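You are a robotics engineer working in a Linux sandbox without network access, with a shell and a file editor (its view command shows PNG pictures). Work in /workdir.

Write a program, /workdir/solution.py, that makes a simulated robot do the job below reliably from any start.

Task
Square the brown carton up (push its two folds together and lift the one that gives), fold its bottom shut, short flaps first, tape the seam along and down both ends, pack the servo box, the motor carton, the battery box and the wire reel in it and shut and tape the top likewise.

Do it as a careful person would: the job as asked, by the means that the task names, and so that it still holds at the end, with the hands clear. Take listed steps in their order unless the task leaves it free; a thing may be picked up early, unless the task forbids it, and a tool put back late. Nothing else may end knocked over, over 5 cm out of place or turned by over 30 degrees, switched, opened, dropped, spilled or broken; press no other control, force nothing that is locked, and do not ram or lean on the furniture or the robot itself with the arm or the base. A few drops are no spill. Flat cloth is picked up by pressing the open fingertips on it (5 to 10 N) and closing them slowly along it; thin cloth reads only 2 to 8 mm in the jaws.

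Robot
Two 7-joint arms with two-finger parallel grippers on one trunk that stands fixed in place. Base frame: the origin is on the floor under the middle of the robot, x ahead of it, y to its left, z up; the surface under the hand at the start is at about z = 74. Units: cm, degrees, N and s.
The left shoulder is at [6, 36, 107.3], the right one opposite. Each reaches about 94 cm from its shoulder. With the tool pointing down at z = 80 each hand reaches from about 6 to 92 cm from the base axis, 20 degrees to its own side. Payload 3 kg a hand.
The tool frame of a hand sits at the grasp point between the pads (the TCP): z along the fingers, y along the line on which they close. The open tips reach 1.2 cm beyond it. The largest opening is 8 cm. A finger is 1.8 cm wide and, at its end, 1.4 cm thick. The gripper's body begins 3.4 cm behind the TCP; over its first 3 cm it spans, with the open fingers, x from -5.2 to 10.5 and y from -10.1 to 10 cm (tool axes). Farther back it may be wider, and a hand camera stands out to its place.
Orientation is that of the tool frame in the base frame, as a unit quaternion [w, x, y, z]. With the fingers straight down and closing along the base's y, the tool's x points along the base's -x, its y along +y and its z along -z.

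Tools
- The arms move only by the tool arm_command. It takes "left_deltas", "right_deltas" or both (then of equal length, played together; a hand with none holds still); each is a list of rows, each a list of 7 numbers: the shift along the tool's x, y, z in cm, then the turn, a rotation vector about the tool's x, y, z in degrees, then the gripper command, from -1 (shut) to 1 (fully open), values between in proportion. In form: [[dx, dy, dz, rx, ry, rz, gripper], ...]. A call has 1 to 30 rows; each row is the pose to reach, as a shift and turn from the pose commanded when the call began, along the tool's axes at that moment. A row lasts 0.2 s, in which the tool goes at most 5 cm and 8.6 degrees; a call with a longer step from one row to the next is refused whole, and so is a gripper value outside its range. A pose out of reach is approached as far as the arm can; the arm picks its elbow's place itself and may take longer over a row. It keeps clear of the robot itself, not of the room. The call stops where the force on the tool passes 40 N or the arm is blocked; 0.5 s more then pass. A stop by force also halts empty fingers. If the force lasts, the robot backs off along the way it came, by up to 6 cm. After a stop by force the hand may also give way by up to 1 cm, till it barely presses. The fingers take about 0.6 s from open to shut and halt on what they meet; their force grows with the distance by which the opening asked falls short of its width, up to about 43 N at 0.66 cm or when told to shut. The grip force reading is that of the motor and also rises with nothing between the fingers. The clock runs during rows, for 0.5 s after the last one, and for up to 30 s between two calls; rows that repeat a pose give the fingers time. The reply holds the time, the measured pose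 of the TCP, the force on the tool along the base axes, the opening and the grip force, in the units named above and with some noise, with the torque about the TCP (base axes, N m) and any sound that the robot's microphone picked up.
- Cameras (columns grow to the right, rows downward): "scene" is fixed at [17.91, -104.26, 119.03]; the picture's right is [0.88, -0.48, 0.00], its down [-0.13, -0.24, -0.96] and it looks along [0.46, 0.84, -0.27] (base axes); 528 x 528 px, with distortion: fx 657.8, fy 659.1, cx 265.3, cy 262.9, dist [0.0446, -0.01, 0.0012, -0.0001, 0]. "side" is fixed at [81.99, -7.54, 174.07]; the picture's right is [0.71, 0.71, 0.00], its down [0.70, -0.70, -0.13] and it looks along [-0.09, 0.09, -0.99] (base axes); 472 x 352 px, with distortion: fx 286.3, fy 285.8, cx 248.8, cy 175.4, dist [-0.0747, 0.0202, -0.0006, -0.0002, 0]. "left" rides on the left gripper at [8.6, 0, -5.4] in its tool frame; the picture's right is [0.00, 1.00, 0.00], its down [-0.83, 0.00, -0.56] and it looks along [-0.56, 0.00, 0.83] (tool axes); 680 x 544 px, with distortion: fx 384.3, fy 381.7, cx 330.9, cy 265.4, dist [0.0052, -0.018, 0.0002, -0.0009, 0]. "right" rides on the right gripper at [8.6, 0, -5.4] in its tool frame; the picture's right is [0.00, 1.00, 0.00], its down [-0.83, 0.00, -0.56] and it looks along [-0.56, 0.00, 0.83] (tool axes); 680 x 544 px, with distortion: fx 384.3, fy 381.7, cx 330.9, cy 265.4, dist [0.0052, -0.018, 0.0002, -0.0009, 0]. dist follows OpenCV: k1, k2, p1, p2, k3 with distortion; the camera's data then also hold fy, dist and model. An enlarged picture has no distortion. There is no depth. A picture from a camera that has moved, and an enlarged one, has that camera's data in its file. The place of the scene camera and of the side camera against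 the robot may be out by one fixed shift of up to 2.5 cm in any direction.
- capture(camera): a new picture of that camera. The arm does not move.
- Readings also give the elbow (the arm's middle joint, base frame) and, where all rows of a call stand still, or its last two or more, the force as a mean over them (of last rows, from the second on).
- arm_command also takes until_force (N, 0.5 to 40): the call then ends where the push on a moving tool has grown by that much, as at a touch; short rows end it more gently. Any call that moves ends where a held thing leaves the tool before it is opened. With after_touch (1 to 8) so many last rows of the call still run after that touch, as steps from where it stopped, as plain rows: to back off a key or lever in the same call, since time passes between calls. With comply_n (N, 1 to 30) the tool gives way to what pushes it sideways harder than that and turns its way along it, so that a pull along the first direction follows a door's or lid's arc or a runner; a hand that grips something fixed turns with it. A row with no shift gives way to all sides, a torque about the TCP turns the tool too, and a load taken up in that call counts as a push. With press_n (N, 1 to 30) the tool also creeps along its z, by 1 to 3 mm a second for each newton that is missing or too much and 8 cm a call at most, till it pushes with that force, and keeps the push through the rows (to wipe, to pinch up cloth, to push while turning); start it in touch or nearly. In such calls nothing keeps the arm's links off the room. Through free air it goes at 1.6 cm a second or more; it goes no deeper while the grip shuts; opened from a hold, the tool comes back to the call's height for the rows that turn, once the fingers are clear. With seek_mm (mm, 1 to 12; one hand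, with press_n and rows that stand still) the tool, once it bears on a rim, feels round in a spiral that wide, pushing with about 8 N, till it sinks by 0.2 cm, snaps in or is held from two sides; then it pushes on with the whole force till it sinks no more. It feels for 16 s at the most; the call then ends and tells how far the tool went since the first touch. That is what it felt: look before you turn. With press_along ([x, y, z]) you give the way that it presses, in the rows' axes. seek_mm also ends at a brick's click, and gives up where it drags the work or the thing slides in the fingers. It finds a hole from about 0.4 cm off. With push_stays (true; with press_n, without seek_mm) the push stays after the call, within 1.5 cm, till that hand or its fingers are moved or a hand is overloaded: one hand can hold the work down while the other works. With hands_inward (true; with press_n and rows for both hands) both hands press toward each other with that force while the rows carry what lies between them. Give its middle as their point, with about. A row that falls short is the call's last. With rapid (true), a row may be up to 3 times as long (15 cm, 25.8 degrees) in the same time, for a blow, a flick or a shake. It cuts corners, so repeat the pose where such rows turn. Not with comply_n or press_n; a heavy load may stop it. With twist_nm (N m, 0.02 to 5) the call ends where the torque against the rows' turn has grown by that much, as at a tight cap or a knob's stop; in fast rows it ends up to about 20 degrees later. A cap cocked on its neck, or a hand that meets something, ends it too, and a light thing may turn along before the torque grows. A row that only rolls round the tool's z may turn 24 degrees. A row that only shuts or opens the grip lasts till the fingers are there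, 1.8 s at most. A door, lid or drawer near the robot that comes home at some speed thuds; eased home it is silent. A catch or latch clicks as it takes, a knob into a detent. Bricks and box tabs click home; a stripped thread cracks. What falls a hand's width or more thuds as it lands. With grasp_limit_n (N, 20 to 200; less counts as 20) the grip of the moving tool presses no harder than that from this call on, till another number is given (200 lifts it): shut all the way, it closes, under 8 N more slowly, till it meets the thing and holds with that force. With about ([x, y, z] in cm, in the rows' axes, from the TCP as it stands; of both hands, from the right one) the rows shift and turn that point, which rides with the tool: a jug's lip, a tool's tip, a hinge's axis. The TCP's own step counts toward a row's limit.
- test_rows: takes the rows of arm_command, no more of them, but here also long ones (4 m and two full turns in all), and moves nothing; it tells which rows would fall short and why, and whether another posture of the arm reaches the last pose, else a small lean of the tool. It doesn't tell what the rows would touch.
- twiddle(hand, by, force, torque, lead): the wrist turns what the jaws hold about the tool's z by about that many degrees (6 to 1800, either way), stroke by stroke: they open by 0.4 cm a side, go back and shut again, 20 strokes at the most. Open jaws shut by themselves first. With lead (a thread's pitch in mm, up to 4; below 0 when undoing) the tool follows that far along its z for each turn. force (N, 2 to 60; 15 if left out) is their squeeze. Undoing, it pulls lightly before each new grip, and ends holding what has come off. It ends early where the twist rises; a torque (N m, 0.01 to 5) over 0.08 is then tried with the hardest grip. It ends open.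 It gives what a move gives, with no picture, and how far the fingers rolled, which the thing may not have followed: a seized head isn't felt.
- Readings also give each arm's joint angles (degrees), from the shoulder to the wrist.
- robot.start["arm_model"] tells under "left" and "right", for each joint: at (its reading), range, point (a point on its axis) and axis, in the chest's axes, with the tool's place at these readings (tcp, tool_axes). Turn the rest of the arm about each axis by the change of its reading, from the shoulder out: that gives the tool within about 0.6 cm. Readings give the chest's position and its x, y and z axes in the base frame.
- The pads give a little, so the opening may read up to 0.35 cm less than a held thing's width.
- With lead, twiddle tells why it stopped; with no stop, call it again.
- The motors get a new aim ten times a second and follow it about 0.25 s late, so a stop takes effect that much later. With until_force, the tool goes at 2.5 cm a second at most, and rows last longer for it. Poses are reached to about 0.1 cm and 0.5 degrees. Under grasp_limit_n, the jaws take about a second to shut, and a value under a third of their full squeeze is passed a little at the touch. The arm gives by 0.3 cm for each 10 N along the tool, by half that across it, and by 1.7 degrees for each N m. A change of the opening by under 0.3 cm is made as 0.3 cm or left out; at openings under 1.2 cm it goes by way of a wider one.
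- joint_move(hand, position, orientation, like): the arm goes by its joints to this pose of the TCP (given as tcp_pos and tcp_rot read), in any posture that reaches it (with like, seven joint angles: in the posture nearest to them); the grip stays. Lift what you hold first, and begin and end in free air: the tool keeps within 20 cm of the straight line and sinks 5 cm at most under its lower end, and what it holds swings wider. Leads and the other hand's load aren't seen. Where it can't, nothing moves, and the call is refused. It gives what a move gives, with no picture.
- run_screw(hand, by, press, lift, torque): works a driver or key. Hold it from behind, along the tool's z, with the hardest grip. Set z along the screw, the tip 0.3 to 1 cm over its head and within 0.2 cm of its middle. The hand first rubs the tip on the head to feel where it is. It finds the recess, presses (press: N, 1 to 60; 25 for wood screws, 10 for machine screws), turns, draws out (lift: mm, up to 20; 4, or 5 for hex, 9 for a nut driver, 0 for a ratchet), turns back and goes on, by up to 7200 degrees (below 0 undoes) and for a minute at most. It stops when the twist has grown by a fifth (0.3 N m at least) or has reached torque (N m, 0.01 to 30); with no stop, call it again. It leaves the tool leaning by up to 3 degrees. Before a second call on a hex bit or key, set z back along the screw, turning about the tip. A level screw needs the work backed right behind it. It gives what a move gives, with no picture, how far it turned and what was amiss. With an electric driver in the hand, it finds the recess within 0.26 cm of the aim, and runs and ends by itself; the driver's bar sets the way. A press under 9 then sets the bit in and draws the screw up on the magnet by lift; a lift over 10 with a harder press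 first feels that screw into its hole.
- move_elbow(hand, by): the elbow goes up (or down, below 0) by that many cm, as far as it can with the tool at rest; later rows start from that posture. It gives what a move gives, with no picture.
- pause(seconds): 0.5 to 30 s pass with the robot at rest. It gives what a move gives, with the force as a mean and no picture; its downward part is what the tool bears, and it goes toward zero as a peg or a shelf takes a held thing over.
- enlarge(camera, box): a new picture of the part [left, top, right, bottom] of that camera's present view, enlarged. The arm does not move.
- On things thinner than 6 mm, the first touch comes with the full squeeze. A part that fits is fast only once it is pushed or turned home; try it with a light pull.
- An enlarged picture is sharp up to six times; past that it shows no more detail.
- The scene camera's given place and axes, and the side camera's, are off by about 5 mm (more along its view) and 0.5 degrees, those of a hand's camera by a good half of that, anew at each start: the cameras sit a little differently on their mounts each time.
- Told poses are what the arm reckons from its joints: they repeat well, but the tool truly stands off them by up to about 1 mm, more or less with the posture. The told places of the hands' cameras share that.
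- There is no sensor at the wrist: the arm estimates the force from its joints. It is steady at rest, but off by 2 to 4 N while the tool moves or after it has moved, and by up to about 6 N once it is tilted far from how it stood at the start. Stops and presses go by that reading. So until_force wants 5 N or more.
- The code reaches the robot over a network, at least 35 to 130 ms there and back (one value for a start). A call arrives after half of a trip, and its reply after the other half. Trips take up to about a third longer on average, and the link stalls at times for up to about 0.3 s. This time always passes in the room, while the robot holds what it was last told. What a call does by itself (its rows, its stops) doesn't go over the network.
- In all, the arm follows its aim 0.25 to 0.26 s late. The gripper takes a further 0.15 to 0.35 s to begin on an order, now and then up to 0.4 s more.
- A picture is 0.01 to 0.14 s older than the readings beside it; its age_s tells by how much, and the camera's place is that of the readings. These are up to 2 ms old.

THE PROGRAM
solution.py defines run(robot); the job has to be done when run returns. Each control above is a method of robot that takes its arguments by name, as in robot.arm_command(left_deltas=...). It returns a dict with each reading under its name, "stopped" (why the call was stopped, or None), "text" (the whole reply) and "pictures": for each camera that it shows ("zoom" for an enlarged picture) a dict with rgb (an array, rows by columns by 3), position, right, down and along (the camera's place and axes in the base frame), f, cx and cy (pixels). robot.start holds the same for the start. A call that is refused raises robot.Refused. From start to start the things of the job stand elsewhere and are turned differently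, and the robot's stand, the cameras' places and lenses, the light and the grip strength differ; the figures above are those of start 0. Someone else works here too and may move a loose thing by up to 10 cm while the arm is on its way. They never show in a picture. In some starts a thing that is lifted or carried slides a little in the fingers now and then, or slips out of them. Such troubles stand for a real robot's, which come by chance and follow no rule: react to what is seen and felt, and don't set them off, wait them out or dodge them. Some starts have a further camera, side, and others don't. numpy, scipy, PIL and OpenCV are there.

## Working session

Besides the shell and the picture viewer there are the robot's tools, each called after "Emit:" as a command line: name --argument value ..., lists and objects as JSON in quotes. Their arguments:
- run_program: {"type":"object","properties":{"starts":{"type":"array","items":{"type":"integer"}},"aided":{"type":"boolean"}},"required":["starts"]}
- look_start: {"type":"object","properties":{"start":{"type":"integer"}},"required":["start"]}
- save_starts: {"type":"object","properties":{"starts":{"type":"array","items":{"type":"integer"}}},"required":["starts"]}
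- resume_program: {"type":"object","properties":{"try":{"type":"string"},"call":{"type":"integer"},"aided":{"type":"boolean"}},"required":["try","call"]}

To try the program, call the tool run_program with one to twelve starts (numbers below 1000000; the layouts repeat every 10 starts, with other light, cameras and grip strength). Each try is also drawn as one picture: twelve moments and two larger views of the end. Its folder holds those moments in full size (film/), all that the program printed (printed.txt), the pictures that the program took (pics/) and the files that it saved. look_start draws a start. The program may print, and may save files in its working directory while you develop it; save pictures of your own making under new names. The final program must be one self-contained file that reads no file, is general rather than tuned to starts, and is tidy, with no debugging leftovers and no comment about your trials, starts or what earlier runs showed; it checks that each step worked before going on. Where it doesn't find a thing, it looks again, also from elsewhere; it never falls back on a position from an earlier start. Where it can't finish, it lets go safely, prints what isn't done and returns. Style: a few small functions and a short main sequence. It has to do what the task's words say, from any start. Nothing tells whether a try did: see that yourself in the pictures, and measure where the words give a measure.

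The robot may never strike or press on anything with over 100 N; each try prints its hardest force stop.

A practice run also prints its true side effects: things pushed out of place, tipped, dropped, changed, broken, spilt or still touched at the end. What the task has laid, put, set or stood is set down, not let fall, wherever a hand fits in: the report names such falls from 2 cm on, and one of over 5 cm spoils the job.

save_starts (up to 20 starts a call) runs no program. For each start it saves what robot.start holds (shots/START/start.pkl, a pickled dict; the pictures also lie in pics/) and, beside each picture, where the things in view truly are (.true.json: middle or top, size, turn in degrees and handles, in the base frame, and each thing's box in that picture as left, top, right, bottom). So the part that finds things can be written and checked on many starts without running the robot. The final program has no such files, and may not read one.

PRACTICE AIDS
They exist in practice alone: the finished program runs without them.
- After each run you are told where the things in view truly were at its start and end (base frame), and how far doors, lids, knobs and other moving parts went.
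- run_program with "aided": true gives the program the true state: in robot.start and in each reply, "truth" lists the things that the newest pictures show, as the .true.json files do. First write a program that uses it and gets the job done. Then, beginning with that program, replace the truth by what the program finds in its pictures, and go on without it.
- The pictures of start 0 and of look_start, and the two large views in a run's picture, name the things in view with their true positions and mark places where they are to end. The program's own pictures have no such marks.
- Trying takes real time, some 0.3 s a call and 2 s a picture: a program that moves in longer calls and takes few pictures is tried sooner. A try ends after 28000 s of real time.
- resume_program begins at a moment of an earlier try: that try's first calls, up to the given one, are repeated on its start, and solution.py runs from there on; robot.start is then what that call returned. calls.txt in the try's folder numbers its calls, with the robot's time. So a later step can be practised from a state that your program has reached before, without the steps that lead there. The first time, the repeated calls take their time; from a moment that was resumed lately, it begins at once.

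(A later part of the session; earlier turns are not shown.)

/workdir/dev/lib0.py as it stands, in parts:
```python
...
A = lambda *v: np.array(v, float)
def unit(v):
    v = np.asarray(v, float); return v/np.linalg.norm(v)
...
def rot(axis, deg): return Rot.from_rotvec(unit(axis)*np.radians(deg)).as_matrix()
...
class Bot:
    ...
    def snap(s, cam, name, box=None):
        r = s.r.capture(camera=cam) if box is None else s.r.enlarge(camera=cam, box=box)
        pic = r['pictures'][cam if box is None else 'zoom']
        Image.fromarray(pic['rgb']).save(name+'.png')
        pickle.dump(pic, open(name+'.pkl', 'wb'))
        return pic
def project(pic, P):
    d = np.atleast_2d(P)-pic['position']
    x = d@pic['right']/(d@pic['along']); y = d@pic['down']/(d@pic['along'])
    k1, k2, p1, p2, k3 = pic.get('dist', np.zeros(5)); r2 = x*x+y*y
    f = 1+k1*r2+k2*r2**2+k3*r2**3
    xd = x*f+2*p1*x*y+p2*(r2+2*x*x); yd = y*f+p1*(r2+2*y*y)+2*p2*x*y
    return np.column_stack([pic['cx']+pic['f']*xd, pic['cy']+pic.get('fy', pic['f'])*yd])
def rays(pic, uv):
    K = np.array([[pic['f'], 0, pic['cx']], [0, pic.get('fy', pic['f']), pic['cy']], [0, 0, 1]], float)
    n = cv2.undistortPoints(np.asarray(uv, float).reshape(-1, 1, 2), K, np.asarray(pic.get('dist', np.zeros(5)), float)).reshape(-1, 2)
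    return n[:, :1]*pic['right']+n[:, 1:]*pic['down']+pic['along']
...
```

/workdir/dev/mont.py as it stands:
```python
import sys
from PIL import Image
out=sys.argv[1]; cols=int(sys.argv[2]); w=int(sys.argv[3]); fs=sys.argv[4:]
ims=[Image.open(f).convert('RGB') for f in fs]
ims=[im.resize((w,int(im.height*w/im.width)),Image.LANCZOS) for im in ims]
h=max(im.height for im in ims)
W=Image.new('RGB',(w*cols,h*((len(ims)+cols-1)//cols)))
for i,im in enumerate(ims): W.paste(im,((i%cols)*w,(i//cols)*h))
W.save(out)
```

Emit:
run_program --starts '[0]'

```text
start 0: the program ran to its end; ended at 21 s after 21 calls; force stops 0; side effects: none; picture: runs/003_start0/film.png
truly, at the start (base frame, cm): brown carton middle [75.6, -4.7, 74.2], turned -91.0 degrees; servo box middle [78.6, 14.7, 76.1], turned -175.0 degrees; brown carton inside top [71.1, -4.7, 81.8], turned -91.0 degrees; motor carton middle [69.8, 14.8, 75.9], turned -93.0 degrees; battery box middle [78.4, 25.4, 76.0], turned 176.0 degrees; wire reel middle [69.4, 25.4, 76.0], turned -179.0 degrees; brown carton back bottom flap middle [66.4, -19.6, 75.1], turned to 0.0 degrees (shut 90.0, open 0.0); brown carton right bottom flap middle [66.8, -23.1, 74.4], turned to -0.0 degrees (shut 90.0, open 0.0); brown carton back wall middle [75.3, -19.7, 75.1], turned to 178.0 degrees (shut 90.0, open 0.0); brown carton right wall middle [75.3, -23.2, 74.4], turned to 2.0 degrees (shut 90.0, open 0.0); brown carton front bottom flap middle [66.7, -4.6, 74.2], turned to 0.0 degrees (shut 90.0, open 0.0); brown carton back top flap middle [84.2, -19.9, 75.1], turned to 0.0 degrees (shut 90.0, open 0.0); brown carton right top flap middle [83.8, -23.4, 74.4], turned to -0.0 degrees (shut 90.0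, open 0.0); brown carton left bottom flap middle [67.1, -1.1, 74.8], turned to 0.0 degrees (shut 90.0, open 0.0); red tape gun middle [76.7, -40.8, 76.9], turned -14.0 degrees; spares tray middle [74.1, 20.1, 74.6], turned -179.0 degrees
truly, at the end (base frame, cm): brown carton middle [75.6, -4.7, 74.2], turned -91.0 degrees; servo box middle [78.6, 14.7, 76.1], turned -175.0 degrees; brown carton inside top [71.1, -4.7, 81.8], turned -91.0 degrees; motor carton middle [69.8, 14.8, 75.9], turned -93.0 degrees; battery box middle [78.4, 25.4, 76.0], turned 176.0 degrees; wire reel middle [69.4, 25.4, 76.0], turned -179.0 degrees; brown carton back bottom flap middle [66.4, -19.6, 75.1], turned to 0.0 degrees (shut 90.0, open 0.0); brown carton right bottom flap middle [66.8, -23.1, 74.4], turned to -0.0 degrees (shut 90.0, open 0.0); brown carton back wall middle [75.3, -19.7, 75.1], turned to 178.0 degrees (shut 90.0, open 0.0); brown carton right wall middle [75.3, -23.2, 74.4], turned to 2.0 degrees (shut 90.0, open 0.0); brown carton front bottom flap middle [66.7, -4.6, 74.2], turned to 0.0 degrees (shut 90.0, open 0.0); brown carton back top flap middle [84.2, -19.9, 75.1], turned to 0.0 degrees (shut 90.0, open 0.0); brown carton left bottom flap middle [67.1, -1.1, 74.8], turned to 0.0 degrees (shut 90.0, open 0.0); brown carton right top flap middle [83.8, -23.4, 74.4], turned to -0.0 degrees (shut 90.0, open 0.0); red tape gun middle [76.7, -40.8, 76.9], turned -14.0 degrees; spares tray middle [74.1, 20.1, 74.6], turned -179.0 degrees
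truly, parts that move: brown carton back bottom flap turns from 90 (shut) to 0 (open) degrees: 0 at the start, 0 to 0 on the way, 0 at the end; brown carton right bottom flap turns from 90 (shut) to 0 (open) degrees: -0 at the start, -0 to -0 on the way, -0 at the end; brown carton back wall turns from 90 (shut) to 0 (open) degrees: 178 at the start, 178 to 178 on the way, 178 at the end; brown carton right wall turns from 90 (shut) to 0 (open) degrees: 2 at the start, 2 to 2 on the way, 2 at the end; brown carton front bottom flap turns from 90 (shut) to 0 (open) degrees: 0 at the start, 0 to 0 on the way, 0 at the end; brown carton back top flap turns from 90 (shut) to 0 (open) degrees: 0 at the start, 0 to 0 on the way, 0 at the end; brown carton right top flap turns from 90 (shut) to 0 (open) degrees: -0 at the start, -0 to -0 on the way, -0 at the end; brown carton left bottom flap turns from 90 (shut) to 0 (open) degrees: 0 at the start, 0 to 0 on the way, 0 at the end
right go [ 75. -44. 100.] -> [ 74.99 -44.   100.01] None [-0.6, 0.7, -1.1] [-4.5, 29.6, -2.6, 87.3, 1.6, 63.3, -7.6]
right go [ 84. -47.  90.] -> [ 83.98 -46.96  89.95] None [-0.9, 0.6, -1.2] [-6.8, 58.1, -2.4, 53.2, 2.2, 68.8, -8.8]
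right go [ 80. -47.  92.] -> [ 79.96 -46.99  92.05] None [0.3, 1.1, -0.7] [-17.0, 45.9, 12.4, 73.0, -10.3, 62.1, -93.8]
right go [ 80. -47.  90.] -> [ 80.05 -46.99  89.96] None [0.2, 0.9, -0.9] [-26.7, 50.3, 26.8, 72.6, -23.3, 62.4, -177.6]
right go [ 84. -45.  88.] -> [ 83.98 -45.03  88.09] None [0.0, 0.3, 0.2] [-19.8, 61.5, 25.2, 54.2, -23.9, 68.6, -177.8]
right go [ 86. -40.  88.] -> [ 86.03 -39.96  88.07] None [0.4, 0.0, -0.7] [-10.6, 67.4, 18.8, 41.2, -17.9, 73.4, -132.6]
right go [ 86. -40.  88.] -> [ 85.95 -40.01  87.97] None [0.0, 0.5, 0.1] [-8.2, 67.0, 13.0, 41.0, -12.5, 73.2, -89.1]
right go [ 63. -22. 108.] -> [ 62.96 -21.97 107.92] None [0.8, 0.0, -2.0] [5.5, 6.3, 8.8, 109.5, -1.5, 64.2, 15.2]
right go [ 63. -22. 108.] -> [ 62.99 -22.01 107.94] None [0.0, 0.0, -1.4] [5.4, 6.4, 8.8, 109.3, -1.4, 64.4, 14.9]
```

```bash
cd /workdir/runs/003_start0; python3 ../../dev/mont.py /workdir/tmp/m.png 3 500 n1.png n2.png n3.png n4.png n5.png n6.png
```

```text
(no output)
```

View /workdir/tmp/m.png

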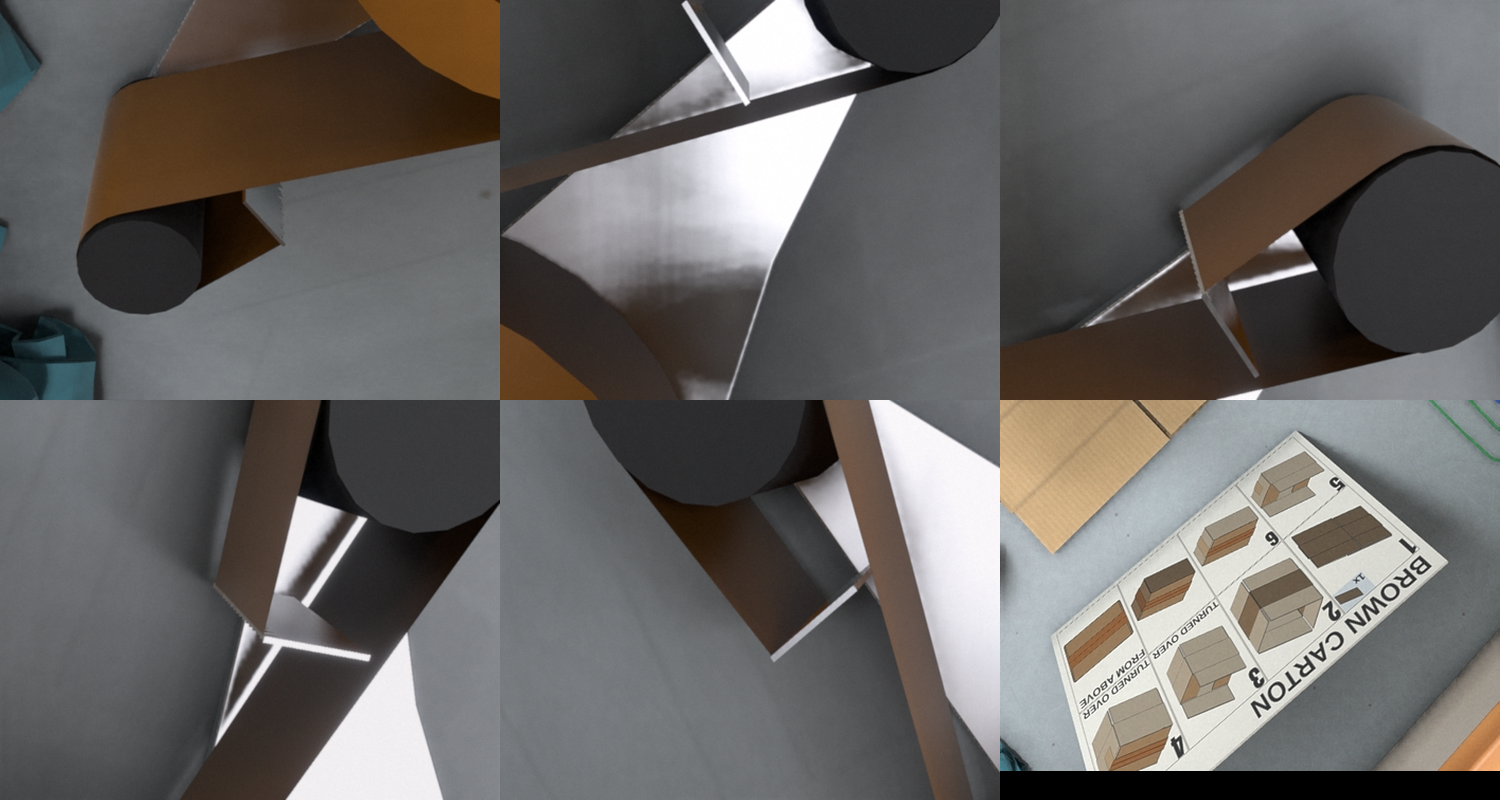

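```bash
cd /workdir; cat > dev/g1.py <<'E'
exec(open('dev/lib0.py').read())
L=lambda f: pickle.load(open(f,'rb'))
def tri(obs):
    M=np.zeros((3,3)); v=np.zeros(3)
    for pic,uv in obs:
        d=unit(rays(pic,[uv])[0]); P=np.eye(3)-np.outer(d,d); M+=P; v+=P@pic['position']
    p=np.linalg.solve(M,v); return p,[np.round(project(pic,p)[0]-uv,1) for pic,uv in obs]
n={i:L(f'runs/003_start0/n{i}.pkl') for i in range(1,6)}
print(n[1]['rgb'].shape, {k:v for k,v in n[1].items() if k!='rgb'})
s=n[1]['rgb'].shape[1]/500
S=lambda u,v: np.array([u*s,v*s])
print('blade tip',tri([(n[1],S(283,244)),(n[3],S(201,294)),(n[4],S(264,240)),(n[5],S(273,259))]))
print('blade root',tri([(n[2],S(248,104)),(n[3],S(257,376)),(n[4],S(370,258))]))
def ortho(pic,z,c,yaw,w,h,k):
    u,v=np.meshgrid((np.arange(w*k)-w*k/2)/k,(h*k/2-np.arange(h*k))/k)
    R=rot(Z,yaw); P=A(c[0],c[1],z)+u.reshape(-1,1)*R[:,0]+v.reshape(-1,1)*R[:,1]
    uv=project(pic,P).astype(np.float32).reshape(h*k,w*k,2)
    return cv2.remap(pic['rgb'],uv[...,0],uv[...,1],cv2.INTER_LINEAR)
ims=[]
for f,z in [('runs/002_start0/gun_top.pkl',78.4),('runs/002_start0/gun_top3.pkl',79.4),('runs/003_start0/n2_full.pkl',79.4)]:
    im=ortho(L(f),z,(76.7,-40.8),-14,36,16,40).copy()
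    for x in range(0,36):
        cv2.line(im,(x*40,0),(x*40,8),(255,255,0),1)
        if x%2==0: cv2.putText(im,str(x-18),(x*40-8,22),0,0.4,(255,255,0))
    for y in range(0,16):
        cv2.line(im,(0,y*40),(8,y*40),(255,255,0),1); cv2.putText(im,str(8-y),(10,y*40+4),0,0.4,(255,255,0))
    ims.append(im)
Image.fromarray(np.vstack(ims[:2])).save('tmp/m.png')
E
python3 dev/g1.py
```

```text
(545, 680, 3) {'position': array([ 75.36, -47.04,  95.43]), 'right': array([0., 1., 0.]), 'down': array([ 0.83, -0.  ,  0.56]), 'along': array([ 0.56,  0.  , -0.83]), 'f': 1486.5, 'cx': 339.4, 'cy': 184.4, 'age_s': 0.044}
blade tip (array([ 88.87, -46.27,  79.29]), [array([8.2, 1.8]), array([ 7.8, -2.7]), array([ 0.4, -2.4]), array([ 6. , -3.9])])
blade root (array([ 87.79, -46.99,  79.28]), [array([ 3.6, -1.1]), array([ 0.5, -0.7]), array([-2.3,  4.5])])
```

View /workdir/tmp/m.png

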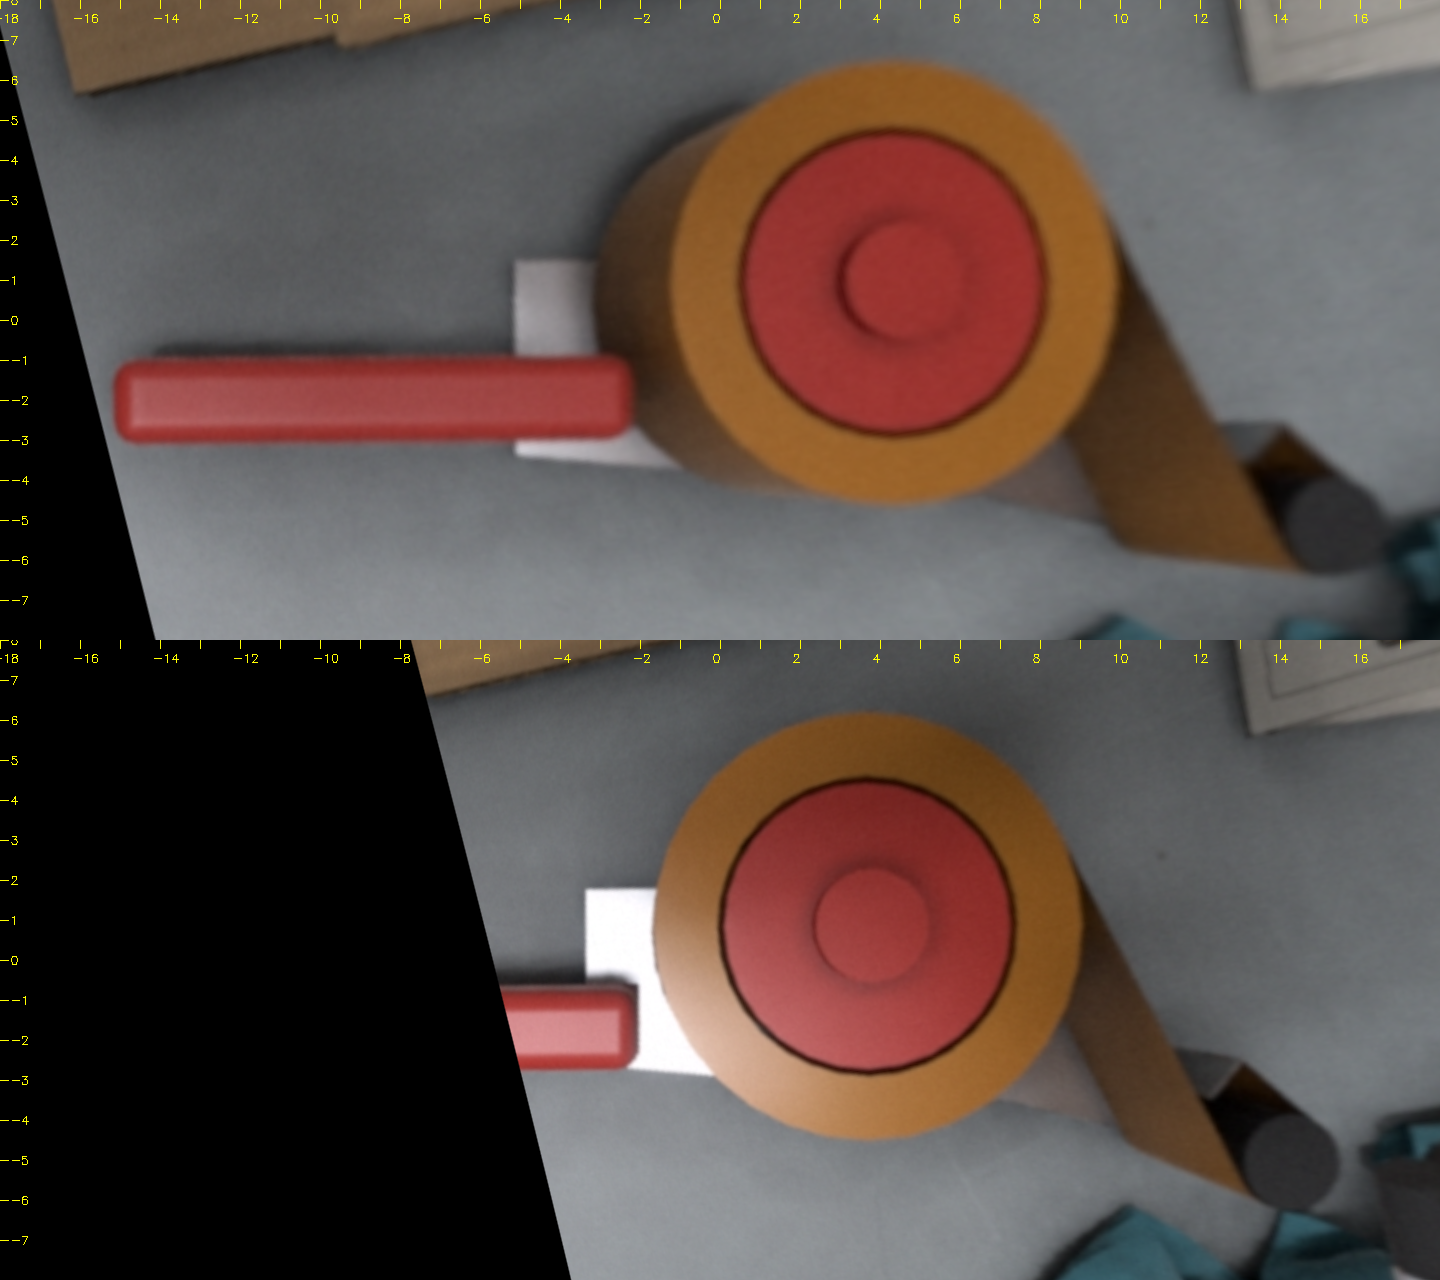

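```bash
cd /workdir
cat > dev/g2.py <<'E'
exec(open('dev/lib0.py').read())
L=lambda f: pickle.load(open(f,'rb'))
k=3.4
def ortho(pic,z):
    h,w=int(80*k),int(140*k)
    v,u=np.meshgrid(np.arange(w),np.arange(h))
    P=np.stack([120-u/k,70-v/k,np.full(u.shape,z)],-1).reshape(-1,3)
    uv=project(pic,P).astype(np.float32).reshape(h,w,2)
    return cv2.remap(pic['rgb'],uv[...,0],uv[...,1],cv2.INTER_LINEAR)
ims=[]
for s in range(10):
    st=L(f'shots/{s}/start.pkl')
    a=ortho(st['pictures']['right'],74.); b=ortho(st['pictures']['left'],74.)
    im=a.copy(); c=int((70-8)*k); im[:,:c]=b[:,:c]
    for x in range(40,121,10): cv2.line(im,(0,int((120-x)*k)),(im.shape[1],int((120-x)*k)),(255,255,0) if x!=50 else (255,0,0),1) if x in(50,60,90) else None; cv2.putText(im,str(x),(2,int((120-x)*k)),0,0.35,(255,255,0))
    for y in range(-60,70,20): cv2.putText(im,str(y),(int((70-y)*k)-6,im.shape[0]-3),0,0.35,(255,255,0))
    ims.append(im)
ims+= [0*ims[0]]*2
Image.fromarray(np.vstack([np.hstack(ims[i:i+3]) for i in (0,3,6,9)])).save('tmp/m.png')
E
python3 dev/g2.py
```

```text
(no output)
```

View /workdir/tmp/m.png

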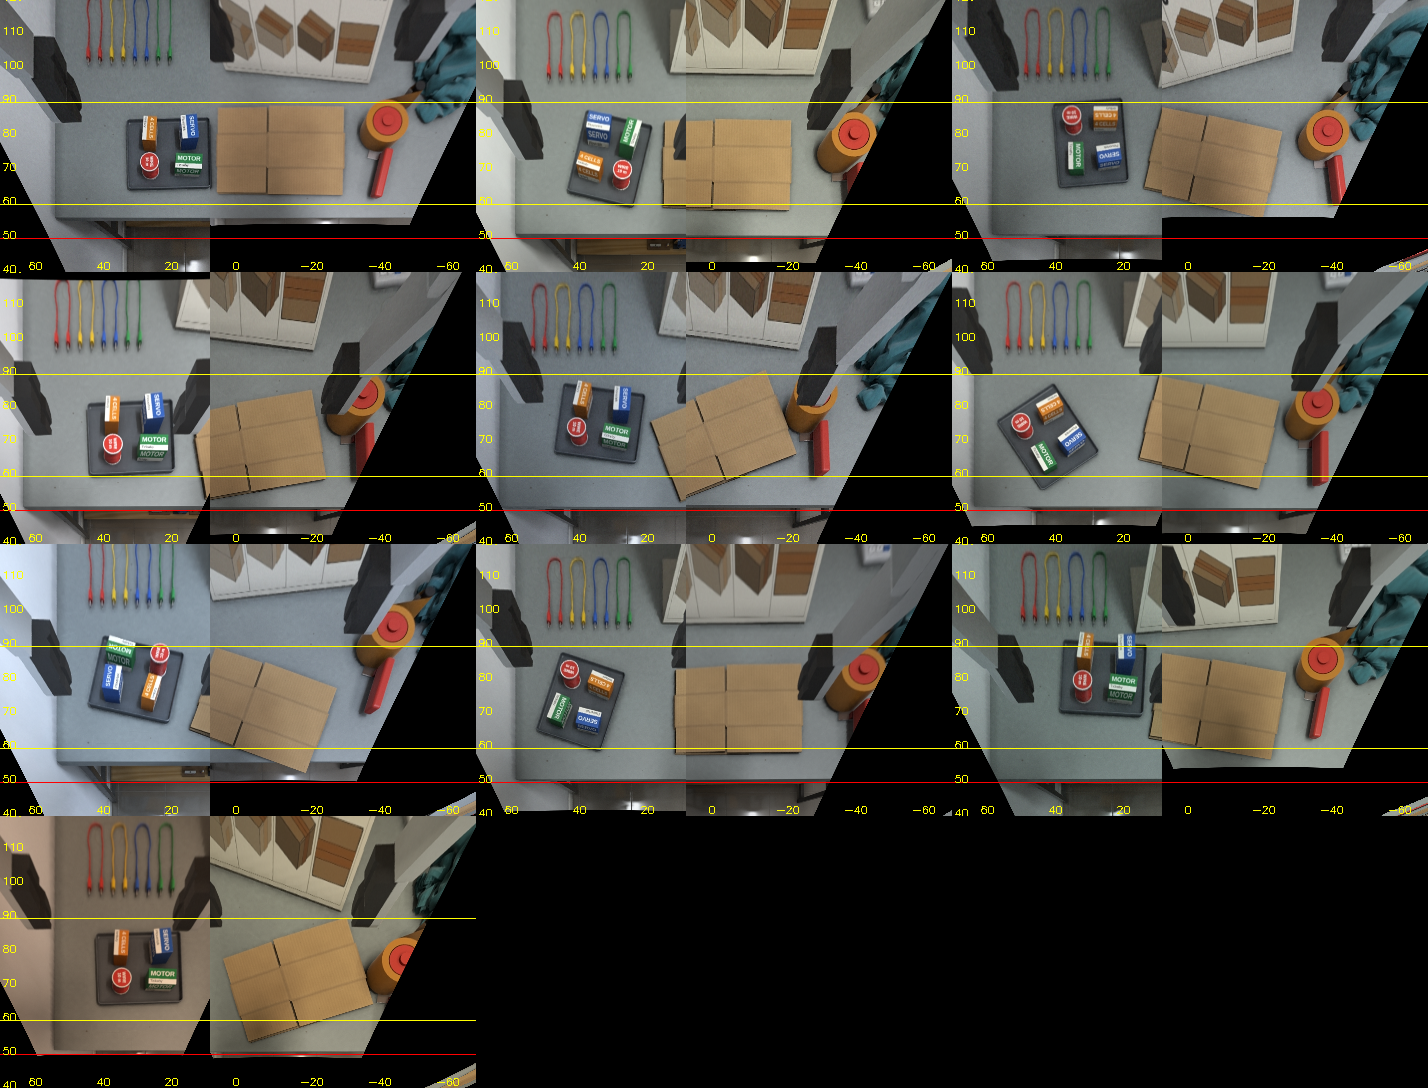

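```bash
cd /workdir; cat > dev/lib.py <<'E'
import numpy as np, cv2, os, sys, pickle
from scipy.spatial.transform import Rotation as Rot
from PIL import Image
np.set_printoptions(precision=2, suppress=True, linewidth=200)
X, Y, Z = np.eye(3)
DOWN = np.diag([-1., 1, -1])
HANDS = ('left', 'right')
def vec(*v): return np.array(v, float)
def unit(v):
    v = np.asarray(v, float); return v/np.linalg.norm(v)
def rot(axis, deg): return Rot.from_rotvec(unit(axis)*np.radians(deg)).as_matrix()
def rotvec(R): return Rot.from_matrix(R).as_rotvec(degrees=True)
def axes(z, x):
    z = unit(z); x = unit(x - z*(z@x)); return np.column_stack([x, np.cross(z, x), z])
def pose(p=(0, 0, 0), R=np.eye(3)):
    T = np.eye(4); T[:3, :3] = R; T[:3, 3] = p; return T
def at(T, p): return np.asarray(p, float)@T[:3, :3].T + T[:3, 3]
inv = np.linalg.inv
def shifted(T, d): return pose(d)@T
def blend(A, B, t):
    w = rotvec(A[:3, :3].T@B[:3, :3])
    return pose(A[:3, 3]*(1-t)+B[:3, 3]*t, A[:3, :3]@Rot.from_rotvec(w*t, degrees=True).as_matrix())
def apart(A, B): return np.linalg.norm(A[:3, 3]-B[:3, 3]), np.linalg.norm(rotvec(A[:3, :3].T@B[:3, :3]))
def project(pic, P):
    d = np.atleast_2d(P)-pic['position']
    x = d@pic['right']/(d@pic['along']); y = d@pic['down']/(d@pic['along'])
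    k1, k2, p1, p2, k3 = pic.get('dist', np.zeros(5)); r2 = x*x+y*y
    f = 1+k1*r2+k2*r2**2+k3*r2**3
    xd = x*f+2*p1*x*y+p2*(r2+2*x*x); yd = y*f+p1*(r2+2*y*y)+2*p2*x*y
    return np.column_stack([pic['cx']+pic['f']*xd, pic['cy']+pic.get('fy', pic['f'])*yd])
def rays(pic, uv):
    K = np.array([[pic['f'], 0, pic['cx']], [0, pic.get('fy', pic['f']), pic['cy']], [0, 0, 1]], float)
    n = cv2.undistortPoints(np.asarray(uv, float).reshape(-1, 1, 2), K, np.asarray(pic.get('dist', np.zeros(5)), float)).reshape(-1, 2)
    return n[:, :1]*pic['right']+n[:, 1:]*pic['down']+pic['along']
def onz(pic, uv, z):
    d = rays(pic, uv); return pic['position']+d*((z-pic['position'][2])/d[:, 2])[:, None]
KNOWN = None
class Bot:
    def __init__(s, robot):
        s.r = robot; s.last = robot.start; s.calls = 0; s.truth = {}; s.quiet = False
        s.aim = {h: s.tcp(h) for h in HANDS}
        s.gap = {h: s.last[h+'_finger_gap'] if s.last[h+'_gripper_force'] < 5 else 0 for h in HANDS}
        s.note(robot.start)
    def note(s, r):
        for t in r.get('truth') or []: s.truth[t['name']] = t
    def call(s, name, **kw):
        s.last = getattr(s.r, name)(**kw); s.calls += 1; s.note(s.last); return s.last
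    def tcp(s, h):
        q = s.last[h+'_tcp_rot']
        return pose(s.last[h+'_tcp_pos'], Rot.from_quat([q[1], q[2], q[3], q[0]]).as_matrix())
    def force(s, h): return np.array(s.last[h+'_force'], float)
    def move(s, left=None, right=None, gap=None, step=4.0, turn=7.5, tag='', **kw):
        ways = {h: [w] if isinstance(w, np.ndarray) else list(w) for h, w in zip(HANDS, (left, right)) if w is not None}
        n = max(map(len, ways.values()))
        ways = {h: [s.aim[h]]+w+w[-1:]*(n-len(w)) for h, w in ways.items()}
        if gap is not None:
            for h in ways: s.gap[h] = gap[h] if isinstance(gap, dict) else gap
        rows = []
        for i in range(n):
            k = int(max(1, *(np.ceil(np.max(np.divide(apart(w[i], w[i+1]), (step, turn)))-1e-6) for w in ways.values())))
            rows += [{h: blend(w[i], w[i+1], (j+1)/k) for h, w in ways.items()} for j in range(k)]
        for i in range(0, len(rows), 30):
            part = rows[i:i+30]; args = {}
            for h in ways:
                rel = [inv(s.aim[h])@r[h] for r in part]
                args[h+'_deltas'] = [[*map(float, T[:3, 3]), *map(float, rotvec(T[:3, :3])), s.gap[h]/4-1] for T in rel]
            r = s.call('arm_command', **args, **kw)
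            ok = not r['stopped']
            extra = [l for l in r['text'].split('\n') if not l.startswith(('left_', 'right_', 'time_s', 'chest', 'left joints allow', 'right joints allow'))]
            msg = ''
            for h in ways:
                d, a = apart(part[-1][h], s.tcp(h))
                short = d > 0.4+0.04*np.linalg.norm(s.force(h)) or a > 2+2*np.linalg.norm(r[h+'_moment'])
                s.aim[h] = s.tcp(h) if r['stopped'] or short or 'press_n' in kw or 'comply_n' in kw else part[-1][h]
                ok = ok and not short
                msg += f" {h[0].upper()}{s.tcp(h)[:3, 3].round(1)} F{s.force(h).round(0)} g{r[h+'_finger_gap']:.1f}" + (f" SHORT {d:.1f},{a:.0f} q{r[h+'_joint angles']}" if short else '')
            if not s.quiet or not ok: print(f"#{s.calls} {tag}{msg}", *extra)
            if not ok: return False
        return True
    def go(s, h, T, **kw): return s.move(**{h: T}, **kw)
    def grip(s, h, gap, **kw): return s.go(h, s.aim[h], gap=gap, **kw)
    def snap(s, cam, name=None, box=None):
        r = s.call('capture', camera=cam) if box is None else s.call('enlarge', camera=cam, box=[int(v) for v in box])
        pic = r['pictures'][cam if box is None else 'zoom']
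        if name:
            Image.fromarray(pic['rgb']).save(name+'.png'); pickle.dump(pic, open(name+'.pkl', 'wb'))
        return pic
    def angles(s):
        return ' '.join(f"{''.join(w[0] for w in n.split()[2:])}={t['now']:.0f}" for n, t in sorted(s.truth.items()) if 'now' in t) + f" body {s.truth['brown carton']['centre']} yaw {s.truth['brown carton']['yaw']} tilt {s.truth['brown carton']['tilt']}"
def zoom_at(b, pic, cam, P, half, name):
    u, v = project(pic, P)[0]; h, w = pic['rgb'].shape[:2]
    u = np.clip(u, half, w-half); v = np.clip(v, half, h-half)
    return b.snap(cam, name, [u-half, v-half, u+half, v+half])
E
cat > dev/e.py <<'E'
def run(robot):
    b = Bot(robot); sc = robot.start['pictures']['scene']
    p = vec(70, -22, 100)
    print(sc['position'], sc['along'])
    d = p-sc['position']; yaw = np.degrees(np.arctan2(d[1], d[0]))-90
    pitch = np.degrees(np.arctan2(-(d[2]+6), np.hypot(d[0], d[1])))
    for i, (roll, gap) in enumerate([(0, 8), (90, 8), (90, 0), (-90, 0)]):
        b.go('right', pose(p, rot(Z, yaw)@rot(X, -pitch)@rot(Z, roll)@DOWN), gap=gap)
        b.grip('right', gap)
        pic = zoom_at(b, sc, 'scene', at(b.tcp('right'), (0, 0, -8)), 170, f'h{i}')
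        pickle.dump(b.tcp('right'), open(f'h{i}T.pkl', 'wb'))
E
cat dev/lib.py dev/e.py > solution.py
```

```text
(no output)
```

Emit:
run_program --starts '[4]' --aided true

```text
start 4: the program crashed; ended at 3 s after 3 calls; force stops 0; side effects: none; picture: runs/004_start4/film.png
truly, at the start (base frame, cm): brown carton middle [68.0, 4.9, 74.2], turned -69.0 degrees; servo box middle [78.4, 28.1, 76.1], turned 176.0 degrees; brown carton inside top [63.8, 3.3, 81.8], turned -69.0 degrees; motor carton middle [69.7, 29.5, 75.9], turned -102.0 degrees; battery box middle [79.9, 38.7, 76.0], turned 167.0 degrees; wire reel middle [71.0, 40.1, 76.0], turned 172.0 degrees; brown carton front bottom flap middle [59.7, 1.8, 74.2], turned to 0.0 degrees (shut 90.0, open 0.0); brown carton left bottom flap middle [58.8, 5.2, 74.8], turned to 0.0 degrees (shut 90.0, open 0.0); brown carton back bottom flap middle [65.0, -12.3, 75.1], turned to 0.0 degrees (shut 90.0, open 0.0); brown carton right bottom flap middle [66.6, -15.4, 74.4], turned to -0.0 degrees (shut 90.0, open 0.0); brown carton left wall middle [66.7, 8.2, 74.8], turned to 2.0 degrees (shut 90.0, open 0.0); brown carton back wall middle [73.3, -9.1, 75.1], turned to 178.0 degrees (shut 90.0, open 0.0); spares tray middle [74.8, 34.1, 74.6], turned 172.0 degrees; brown carton left top flap middle [74.7, 11.2, 74.8], turned to 0.0 degrees (shut 90.0, open 0.0); brown carton front top flap middle [76.3, 8.1, 74.2], turned to 0.0 degrees (shut 90.0, open 0.0); brown carton back top flap middle [81.6, -5.9, 75.1], turned to 0.0 degrees (shut 90.0, open 0.0)
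truly, at the end (base frame, cm): brown carton middle [68.0, 4.9, 74.2], turned -69.0 degrees; servo box middle [78.4, 28.1, 76.1], turned 176.0 degrees; brown carton inside top [63.8, 3.3, 81.8], turned -69.0 degrees; motor carton middle [69.7, 29.5, 75.9], turned -102.0 degrees; battery box middle [79.9, 38.7, 76.0], turned 167.0 degrees; wire reel middle [71.0, 40.1, 76.0], turned 172.0 degrees; red tape gun middle [73.5, -27.1, 76.9], turned 3.0 degrees; brown carton right bottom flap middle [66.6, -15.4, 74.4], turned to -0.0 degrees (shut 90.0, open 0.0); brown carton back bottom flap middle [65.0, -12.3, 75.1], turned to 0.0 degrees (shut 90.0, open 0.0); brown carton back wall middle [73.3, -9.1, 75.1], turned to 178.0 degrees (shut 90.0, open 0.0); brown carton right top flap middle [82.5, -9.4, 74.4], turned to -0.0 degrees (shut 90.0, open 0.0); brown carton back top flap middle [81.6, -5.9, 75.1], turned to 0.0 degrees (shut 90.0, open 0.0); brown carton front bottom flap middle [59.7, 1.8, 74.2], turned to 0.0 degrees (shut 90.0, open 0.0); spares tray middle [74.8, 34.1, 74.6], turned 172.0 degrees; brown carton left bottom flap middle [58.8, 5.2, 74.8], turned to 0.0 degrees (shut 90.0, open 0.0); brown carton left wall middle [66.7, 8.2, 74.8], turned to 2.0 degrees (shut 90.0, open 0.0)
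truly, parts that move: brown carton front bottom flap turns from 90 (shut) to 0 (open) degrees: 0 at the start, 0 to 0 on the way, 0 at the end; brown carton left bottom flap turns from 90 (shut) to 0 (open) degrees: 0 at the start, 0 to 0 on the way, 0 at the end; brown carton back bottom flap turns from 90 (shut) to 0 (open) degrees: 0 at the start, 0 to 0 on the way, 0 at the end; brown carton right bottom flap turns from 90 (shut) to 0 (open) degrees: -0 at the start, -0 to -0 on the way, -0 at the end; brown carton left wall turns from 90 (shut) to 0 (open) degrees: 2 at the start, 2 to 2 on the way, 2 at the end; brown carton back wall turns from 90 (shut) to 0 (open) degrees: 178 at the start, 178 to 178 on the way, 178 at the end; brown carton left top flap turns from 90 (shut) to 0 (open) degrees: 0 at the start, 0 to 0 on the way, 0 at the end; brown carton front top flap turns from 90 (shut) to 0 (open) degrees: 0 at the start, 0 to 0 on the way, 0 at the end
[ 48.14 -66.75 121.44] [ 0.31  0.84 -0.45]
#1  R[ 70.  -22.  100.1] F[-1. -0.  0.] g8.0
#2  R[ 70. -22. 100.] F[-1.  0.  1.] g8.0
Traceback (most recent call last):
  File "solution.py", line 104, in run
    pickle.dump(b.tcp('right'), open(f'h{i}T.pkl', 'wb'))
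                ~~~~~^^^^^^^^^
  File "solution.py", line 49, in tcp
    q = s.last[h+'_tcp_rot']
        ~~~~~~^^^^^^^^^^^^^^
KeyError: 'right_tcp_rot'
```

```bash
cd /workdir; python3 - <<'E'
s=open('dev/lib.py').read()
s=s.replace("s.last = getattr(s.r, name)(**kw); s.calls += 1; s.note(s.last); return s.last","r = getattr(s.r, name)(**kw); s.last = {**s.last, **r}; s.calls += 1; s.note(r); return r")
open('dev/lib.py','w').write(s)
E
cat dev/lib.py dev/e.py > solution.py
```

```text
(no output)
```

Emit:
run_program --starts '[4]'

```text
start 4: the program ran to its end; ended at 17 s after 12 calls; force stops 0; side effects: none; picture: runs/005_start4/film.png
truly, at the start (base frame, cm): brown carton middle [68.0, 4.9, 74.2], turned -69.0 degrees; servo box middle [78.4, 28.1, 76.1], turned 176.0 degrees; brown carton inside top [63.8, 3.3, 81.8], turned -69.0 degrees; motor carton middle [69.7, 29.5, 75.9], turned -102.0 degrees; battery box middle [79.9, 38.7, 76.0], turned 167.0 degrees; wire reel middle [71.0, 40.1, 76.0], turned 172.0 degrees; brown carton front bottom flap middle [59.7, 1.8, 74.2], turned to 0.0 degrees (shut 90.0, open 0.0); brown carton left bottom flap middle [58.8, 5.2, 74.8], turned to 0.0 degrees (shut 90.0, open 0.0); brown carton back bottom flap middle [65.0, -12.3, 75.1], turned to 0.0 degrees (shut 90.0, open 0.0); brown carton right bottom flap middle [66.6, -15.4, 74.4], turned to -0.0 degrees (shut 90.0, open 0.0); brown carton left wall middle [66.7, 8.2, 74.8], turned to 2.0 degrees (shut 90.0, open 0.0); brown carton back wall middle [73.3, -9.1, 75.1], turned to 178.0 degrees (shut 90.0, open 0.0); spares tray middle [74.8, 34.1, 74.6], turned 172.0 degrees; brown carton left top flap middle [74.7, 11.2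, 74.8], turned to 0.0 degrees (shut 90.0, open 0.0); brown carton front top flap middle [76.3, 8.1, 74.2], turned to 0.0 degrees (shut 90.0, open 0.0); brown carton back top flap middle [81.6, -5.9, 75.1], turned to 0.0 degrees (shut 90.0, open 0.0)
truly, at the end (base frame, cm): brown carton middle [68.0, 4.9, 74.2], turned -69.0 degrees; servo box middle [78.4, 28.1, 76.1], turned 176.0 degrees; brown carton inside top [63.8, 3.3, 81.8], turned -69.0 degrees; motor carton middle [69.7, 29.5, 75.9], turned -102.0 degrees; battery box middle [79.9, 38.7, 76.0], turned 167.0 degrees; wire reel middle [71.0, 40.1, 76.0], turned 172.0 degrees; red tape gun middle [73.5, -27.1, 76.9], turned 3.0 degrees; brown carton right bottom flap middle [66.6, -15.4, 74.4], turned to -0.0 degrees (shut 90.0, open 0.0); brown carton back bottom flap middle [65.0, -12.3, 75.1], turned to 0.0 degrees (shut 90.0, open 0.0); brown carton back wall middle [73.3, -9.1, 75.1], turned to 178.0 degrees (shut 90.0, open 0.0); brown carton right top flap middle [82.5, -9.4, 74.4], turned to -0.0 degrees (shut 90.0, open 0.0); brown carton back top flap middle [81.6, -5.9, 75.1], turned to 0.0 degrees (shut 90.0, open 0.0); brown carton front bottom flap middle [59.7, 1.8, 74.2], turned to 0.0 degrees (shut 90.0, open 0.0); spares tray middle [74.8, 34.1, 74.6], turned 172.0 degrees; brown carton left bottom flap middle [58.8, 5.2, 74.8], turned to 0.0 degrees (shut 90.0, open 0.0); brown carton left wall middle [66.7, 8.2, 74.8], turned to 2.0 degrees (shut 90.0, open 0.0)
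truly, parts that move: brown carton front bottom flap turns from 90 (shut) to 0 (open) degrees: 0 at the start, 0 to 0 on the way, 0 at the end; brown carton left bottom flap turns from 90 (shut) to 0 (open) degrees: 0 at the start, 0 to 0 on the way, 0 at the end; brown carton back bottom flap turns from 90 (shut) to 0 (open) degrees: 0 at the start, 0 to 0 on the way, 0 at the end; brown carton right bottom flap turns from 90 (shut) to 0 (open) degrees: -0 at the start, -0 to -0 on the way, -0 at the end; brown carton left wall turns from 90 (shut) to 0 (open) degrees: 2 at the start, 2 to 2 on the way, 2 at the end; brown carton back wall turns from 90 (shut) to 0 (open) degrees: 178 at the start, 178 to 178 on the way, 178 at the end; brown carton left top flap turns from 90 (shut) to 0 (open) degrees: 0 at the start, 0 to 0 on the way, 0 at the end; brown carton front top flap turns from 90 (shut) to 0 (open) degrees: 0 at the start, 0 to 0 on the way, 0 at the end
[ 48.14 -66.75 121.44] [ 0.31  0.84 -0.45]
#1  R[ 70. -22. 100.] F[-0. -0. -0.] g8.0
#2  R[ 70. -22. 100.] F[-1.  0.  0.] g8.0
#4  R[ 70. -22. 100.] F[-1. -0. -1.] g8.0
#5  R[ 70. -22. 100.] F[-1. -0. -1.] g8.0
#7  R[ 70. -22. 100.] F[-1. -0. -1.] g0.0
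#8  R[ 70. -22. 100.] F[-1. -0. -1.] g0.0
#10  R[ 70.  -21.9 100. ] F[-1. -2. -1.] g0.0
#11  R[ 70. -22. 100.] F[-0. -2.  0.] g0.0
```

```bash
cd /workdir; cat > dev/g3.py <<'E'
exec(open('dev/lib.py').read())
L=lambda f: pickle.load(open(f,'rb'))
ims=[];k=24
for i,ax in ((0,0),(2,1)):
    pic=L(f'runs/005_start4/h{i}.pkl'); T=L(f'runs/005_start4/h{i}T.pkl')
    u,v=np.meshgrid(np.arange(28*k)/k-14,np.arange(26*k)/k-22)
    P=np.zeros(u.shape+(3,)); P[...,ax]=u; P[...,2]=v
    uv=project(pic,at(T,P.reshape(-1,3))).astype(np.float32).reshape(u.shape+(2,))
    im=cv2.remap(pic['rgb'],uv[...,0],uv[...,1],cv2.INTER_LINEAR)
    ov=im.copy()
    for x in range(-14,14,2): cv2.line(ov,((x+14)*k,0),((x+14)*k,9999),(255,0,0),1); cv2.putText(im,str(x),((x+14)*k,10),0,0.4,(255,255,0))
    for y in range(-22,4,2): cv2.line(ov,(0,(y+22)*k),(9999,(y+22)*k),(255,0,0),1); cv2.putText(im,str(y),(0,(y+22)*k),0,0.4,(255,255,0))
    ims.append(cv2.addWeighted(im,.75,ov,.25,0))
Image.fromarray(np.hstack(ims)).save('tmp/m.png')
E
python3 dev/g3.py
```

```text
(no output)
```

View /workdir/tmp/m.png

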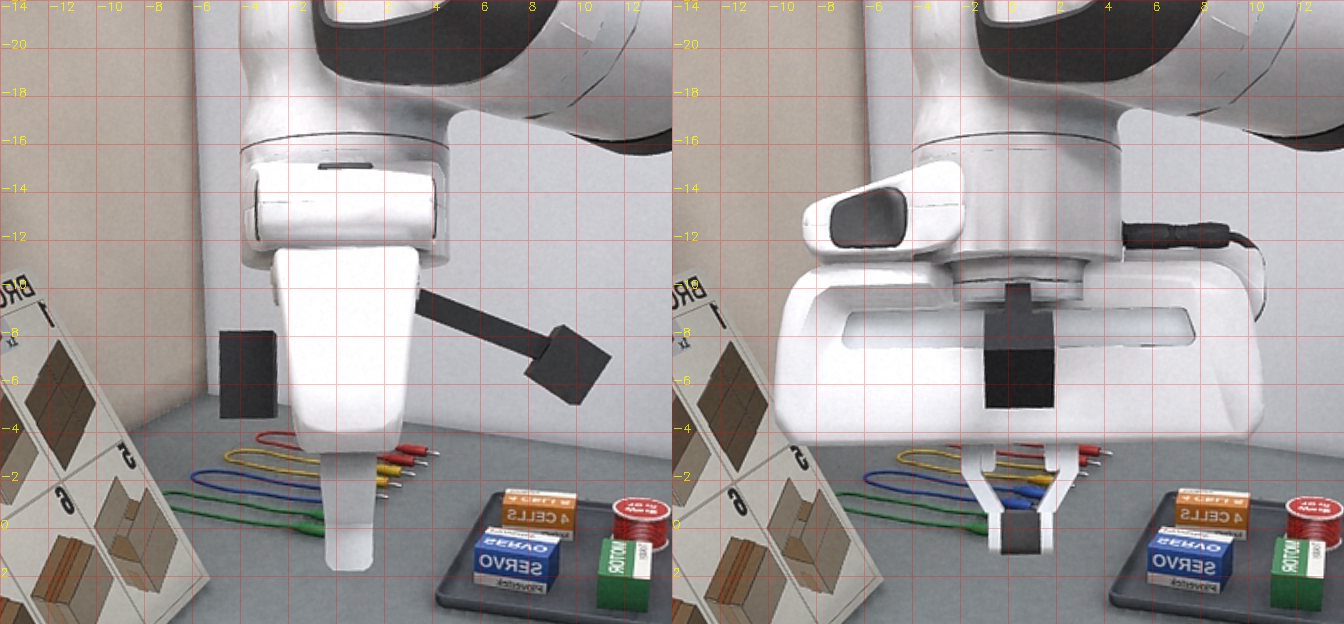

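```bash
cd /workdir
cat > dev/e.py <<'E'
def carton_frame(b):
    t = b.truth['brown carton']
    return pose([*t['centre'][:2], 74], rot(Z, t['yaw']+90))
def run(robot):
    b = Bot(robot); C = carton_frame(b)
    def tipat(p, R, tip): return C@pose(vec(*p)-R@vec(*tip), R)
    RL, RR = rot(Z, -90)@DOWN, rot(Z, 90)@DOWN
    E = (-0.9, 0, 1.2)
    b.move(tipat((0, 12, 10), RL, E), tipat((0, -27, 10), RR, E), gap=4)
    b.move(tipat((0, 12, .12), RL, E), tipat((0, -27, .25), RR, E), step=2)
    b.go('left', tipat((0, 11.2, .12), RL, E))
    b.go('right', tipat((0, -25, .25), RR, E), step=0.2, until_force=12)
    b.snap('scene', 's0'); print(b.angles())
    y0 = at(inv(C)@b.aim['right'], E)[1]
    print('y0', y0)
    for a in (4, 8, 14, 22, 32, 45, 60):
        t = np.radians(a)
        b.move(tipat((0, 11.2, .12+1.8*np.sin(t/2)), rot(X, -a/2)@RL, E), tipat((0, y0+15*(1-np.cos(t))+0.2, .25+15*np.sin(t)), RR, E), step=0.6)
        b.snap('scene', f's{a}'); print(b.angles())
    b.go('right', shifted(b.aim['right'], (0, -12, 0)), step=1)
    b.call('pause', seconds=3)
    b.snap('scene', f'send'); print(b.angles())
E
cat dev/lib.py dev/e.py > solution.py
```

```text
(no output)
```

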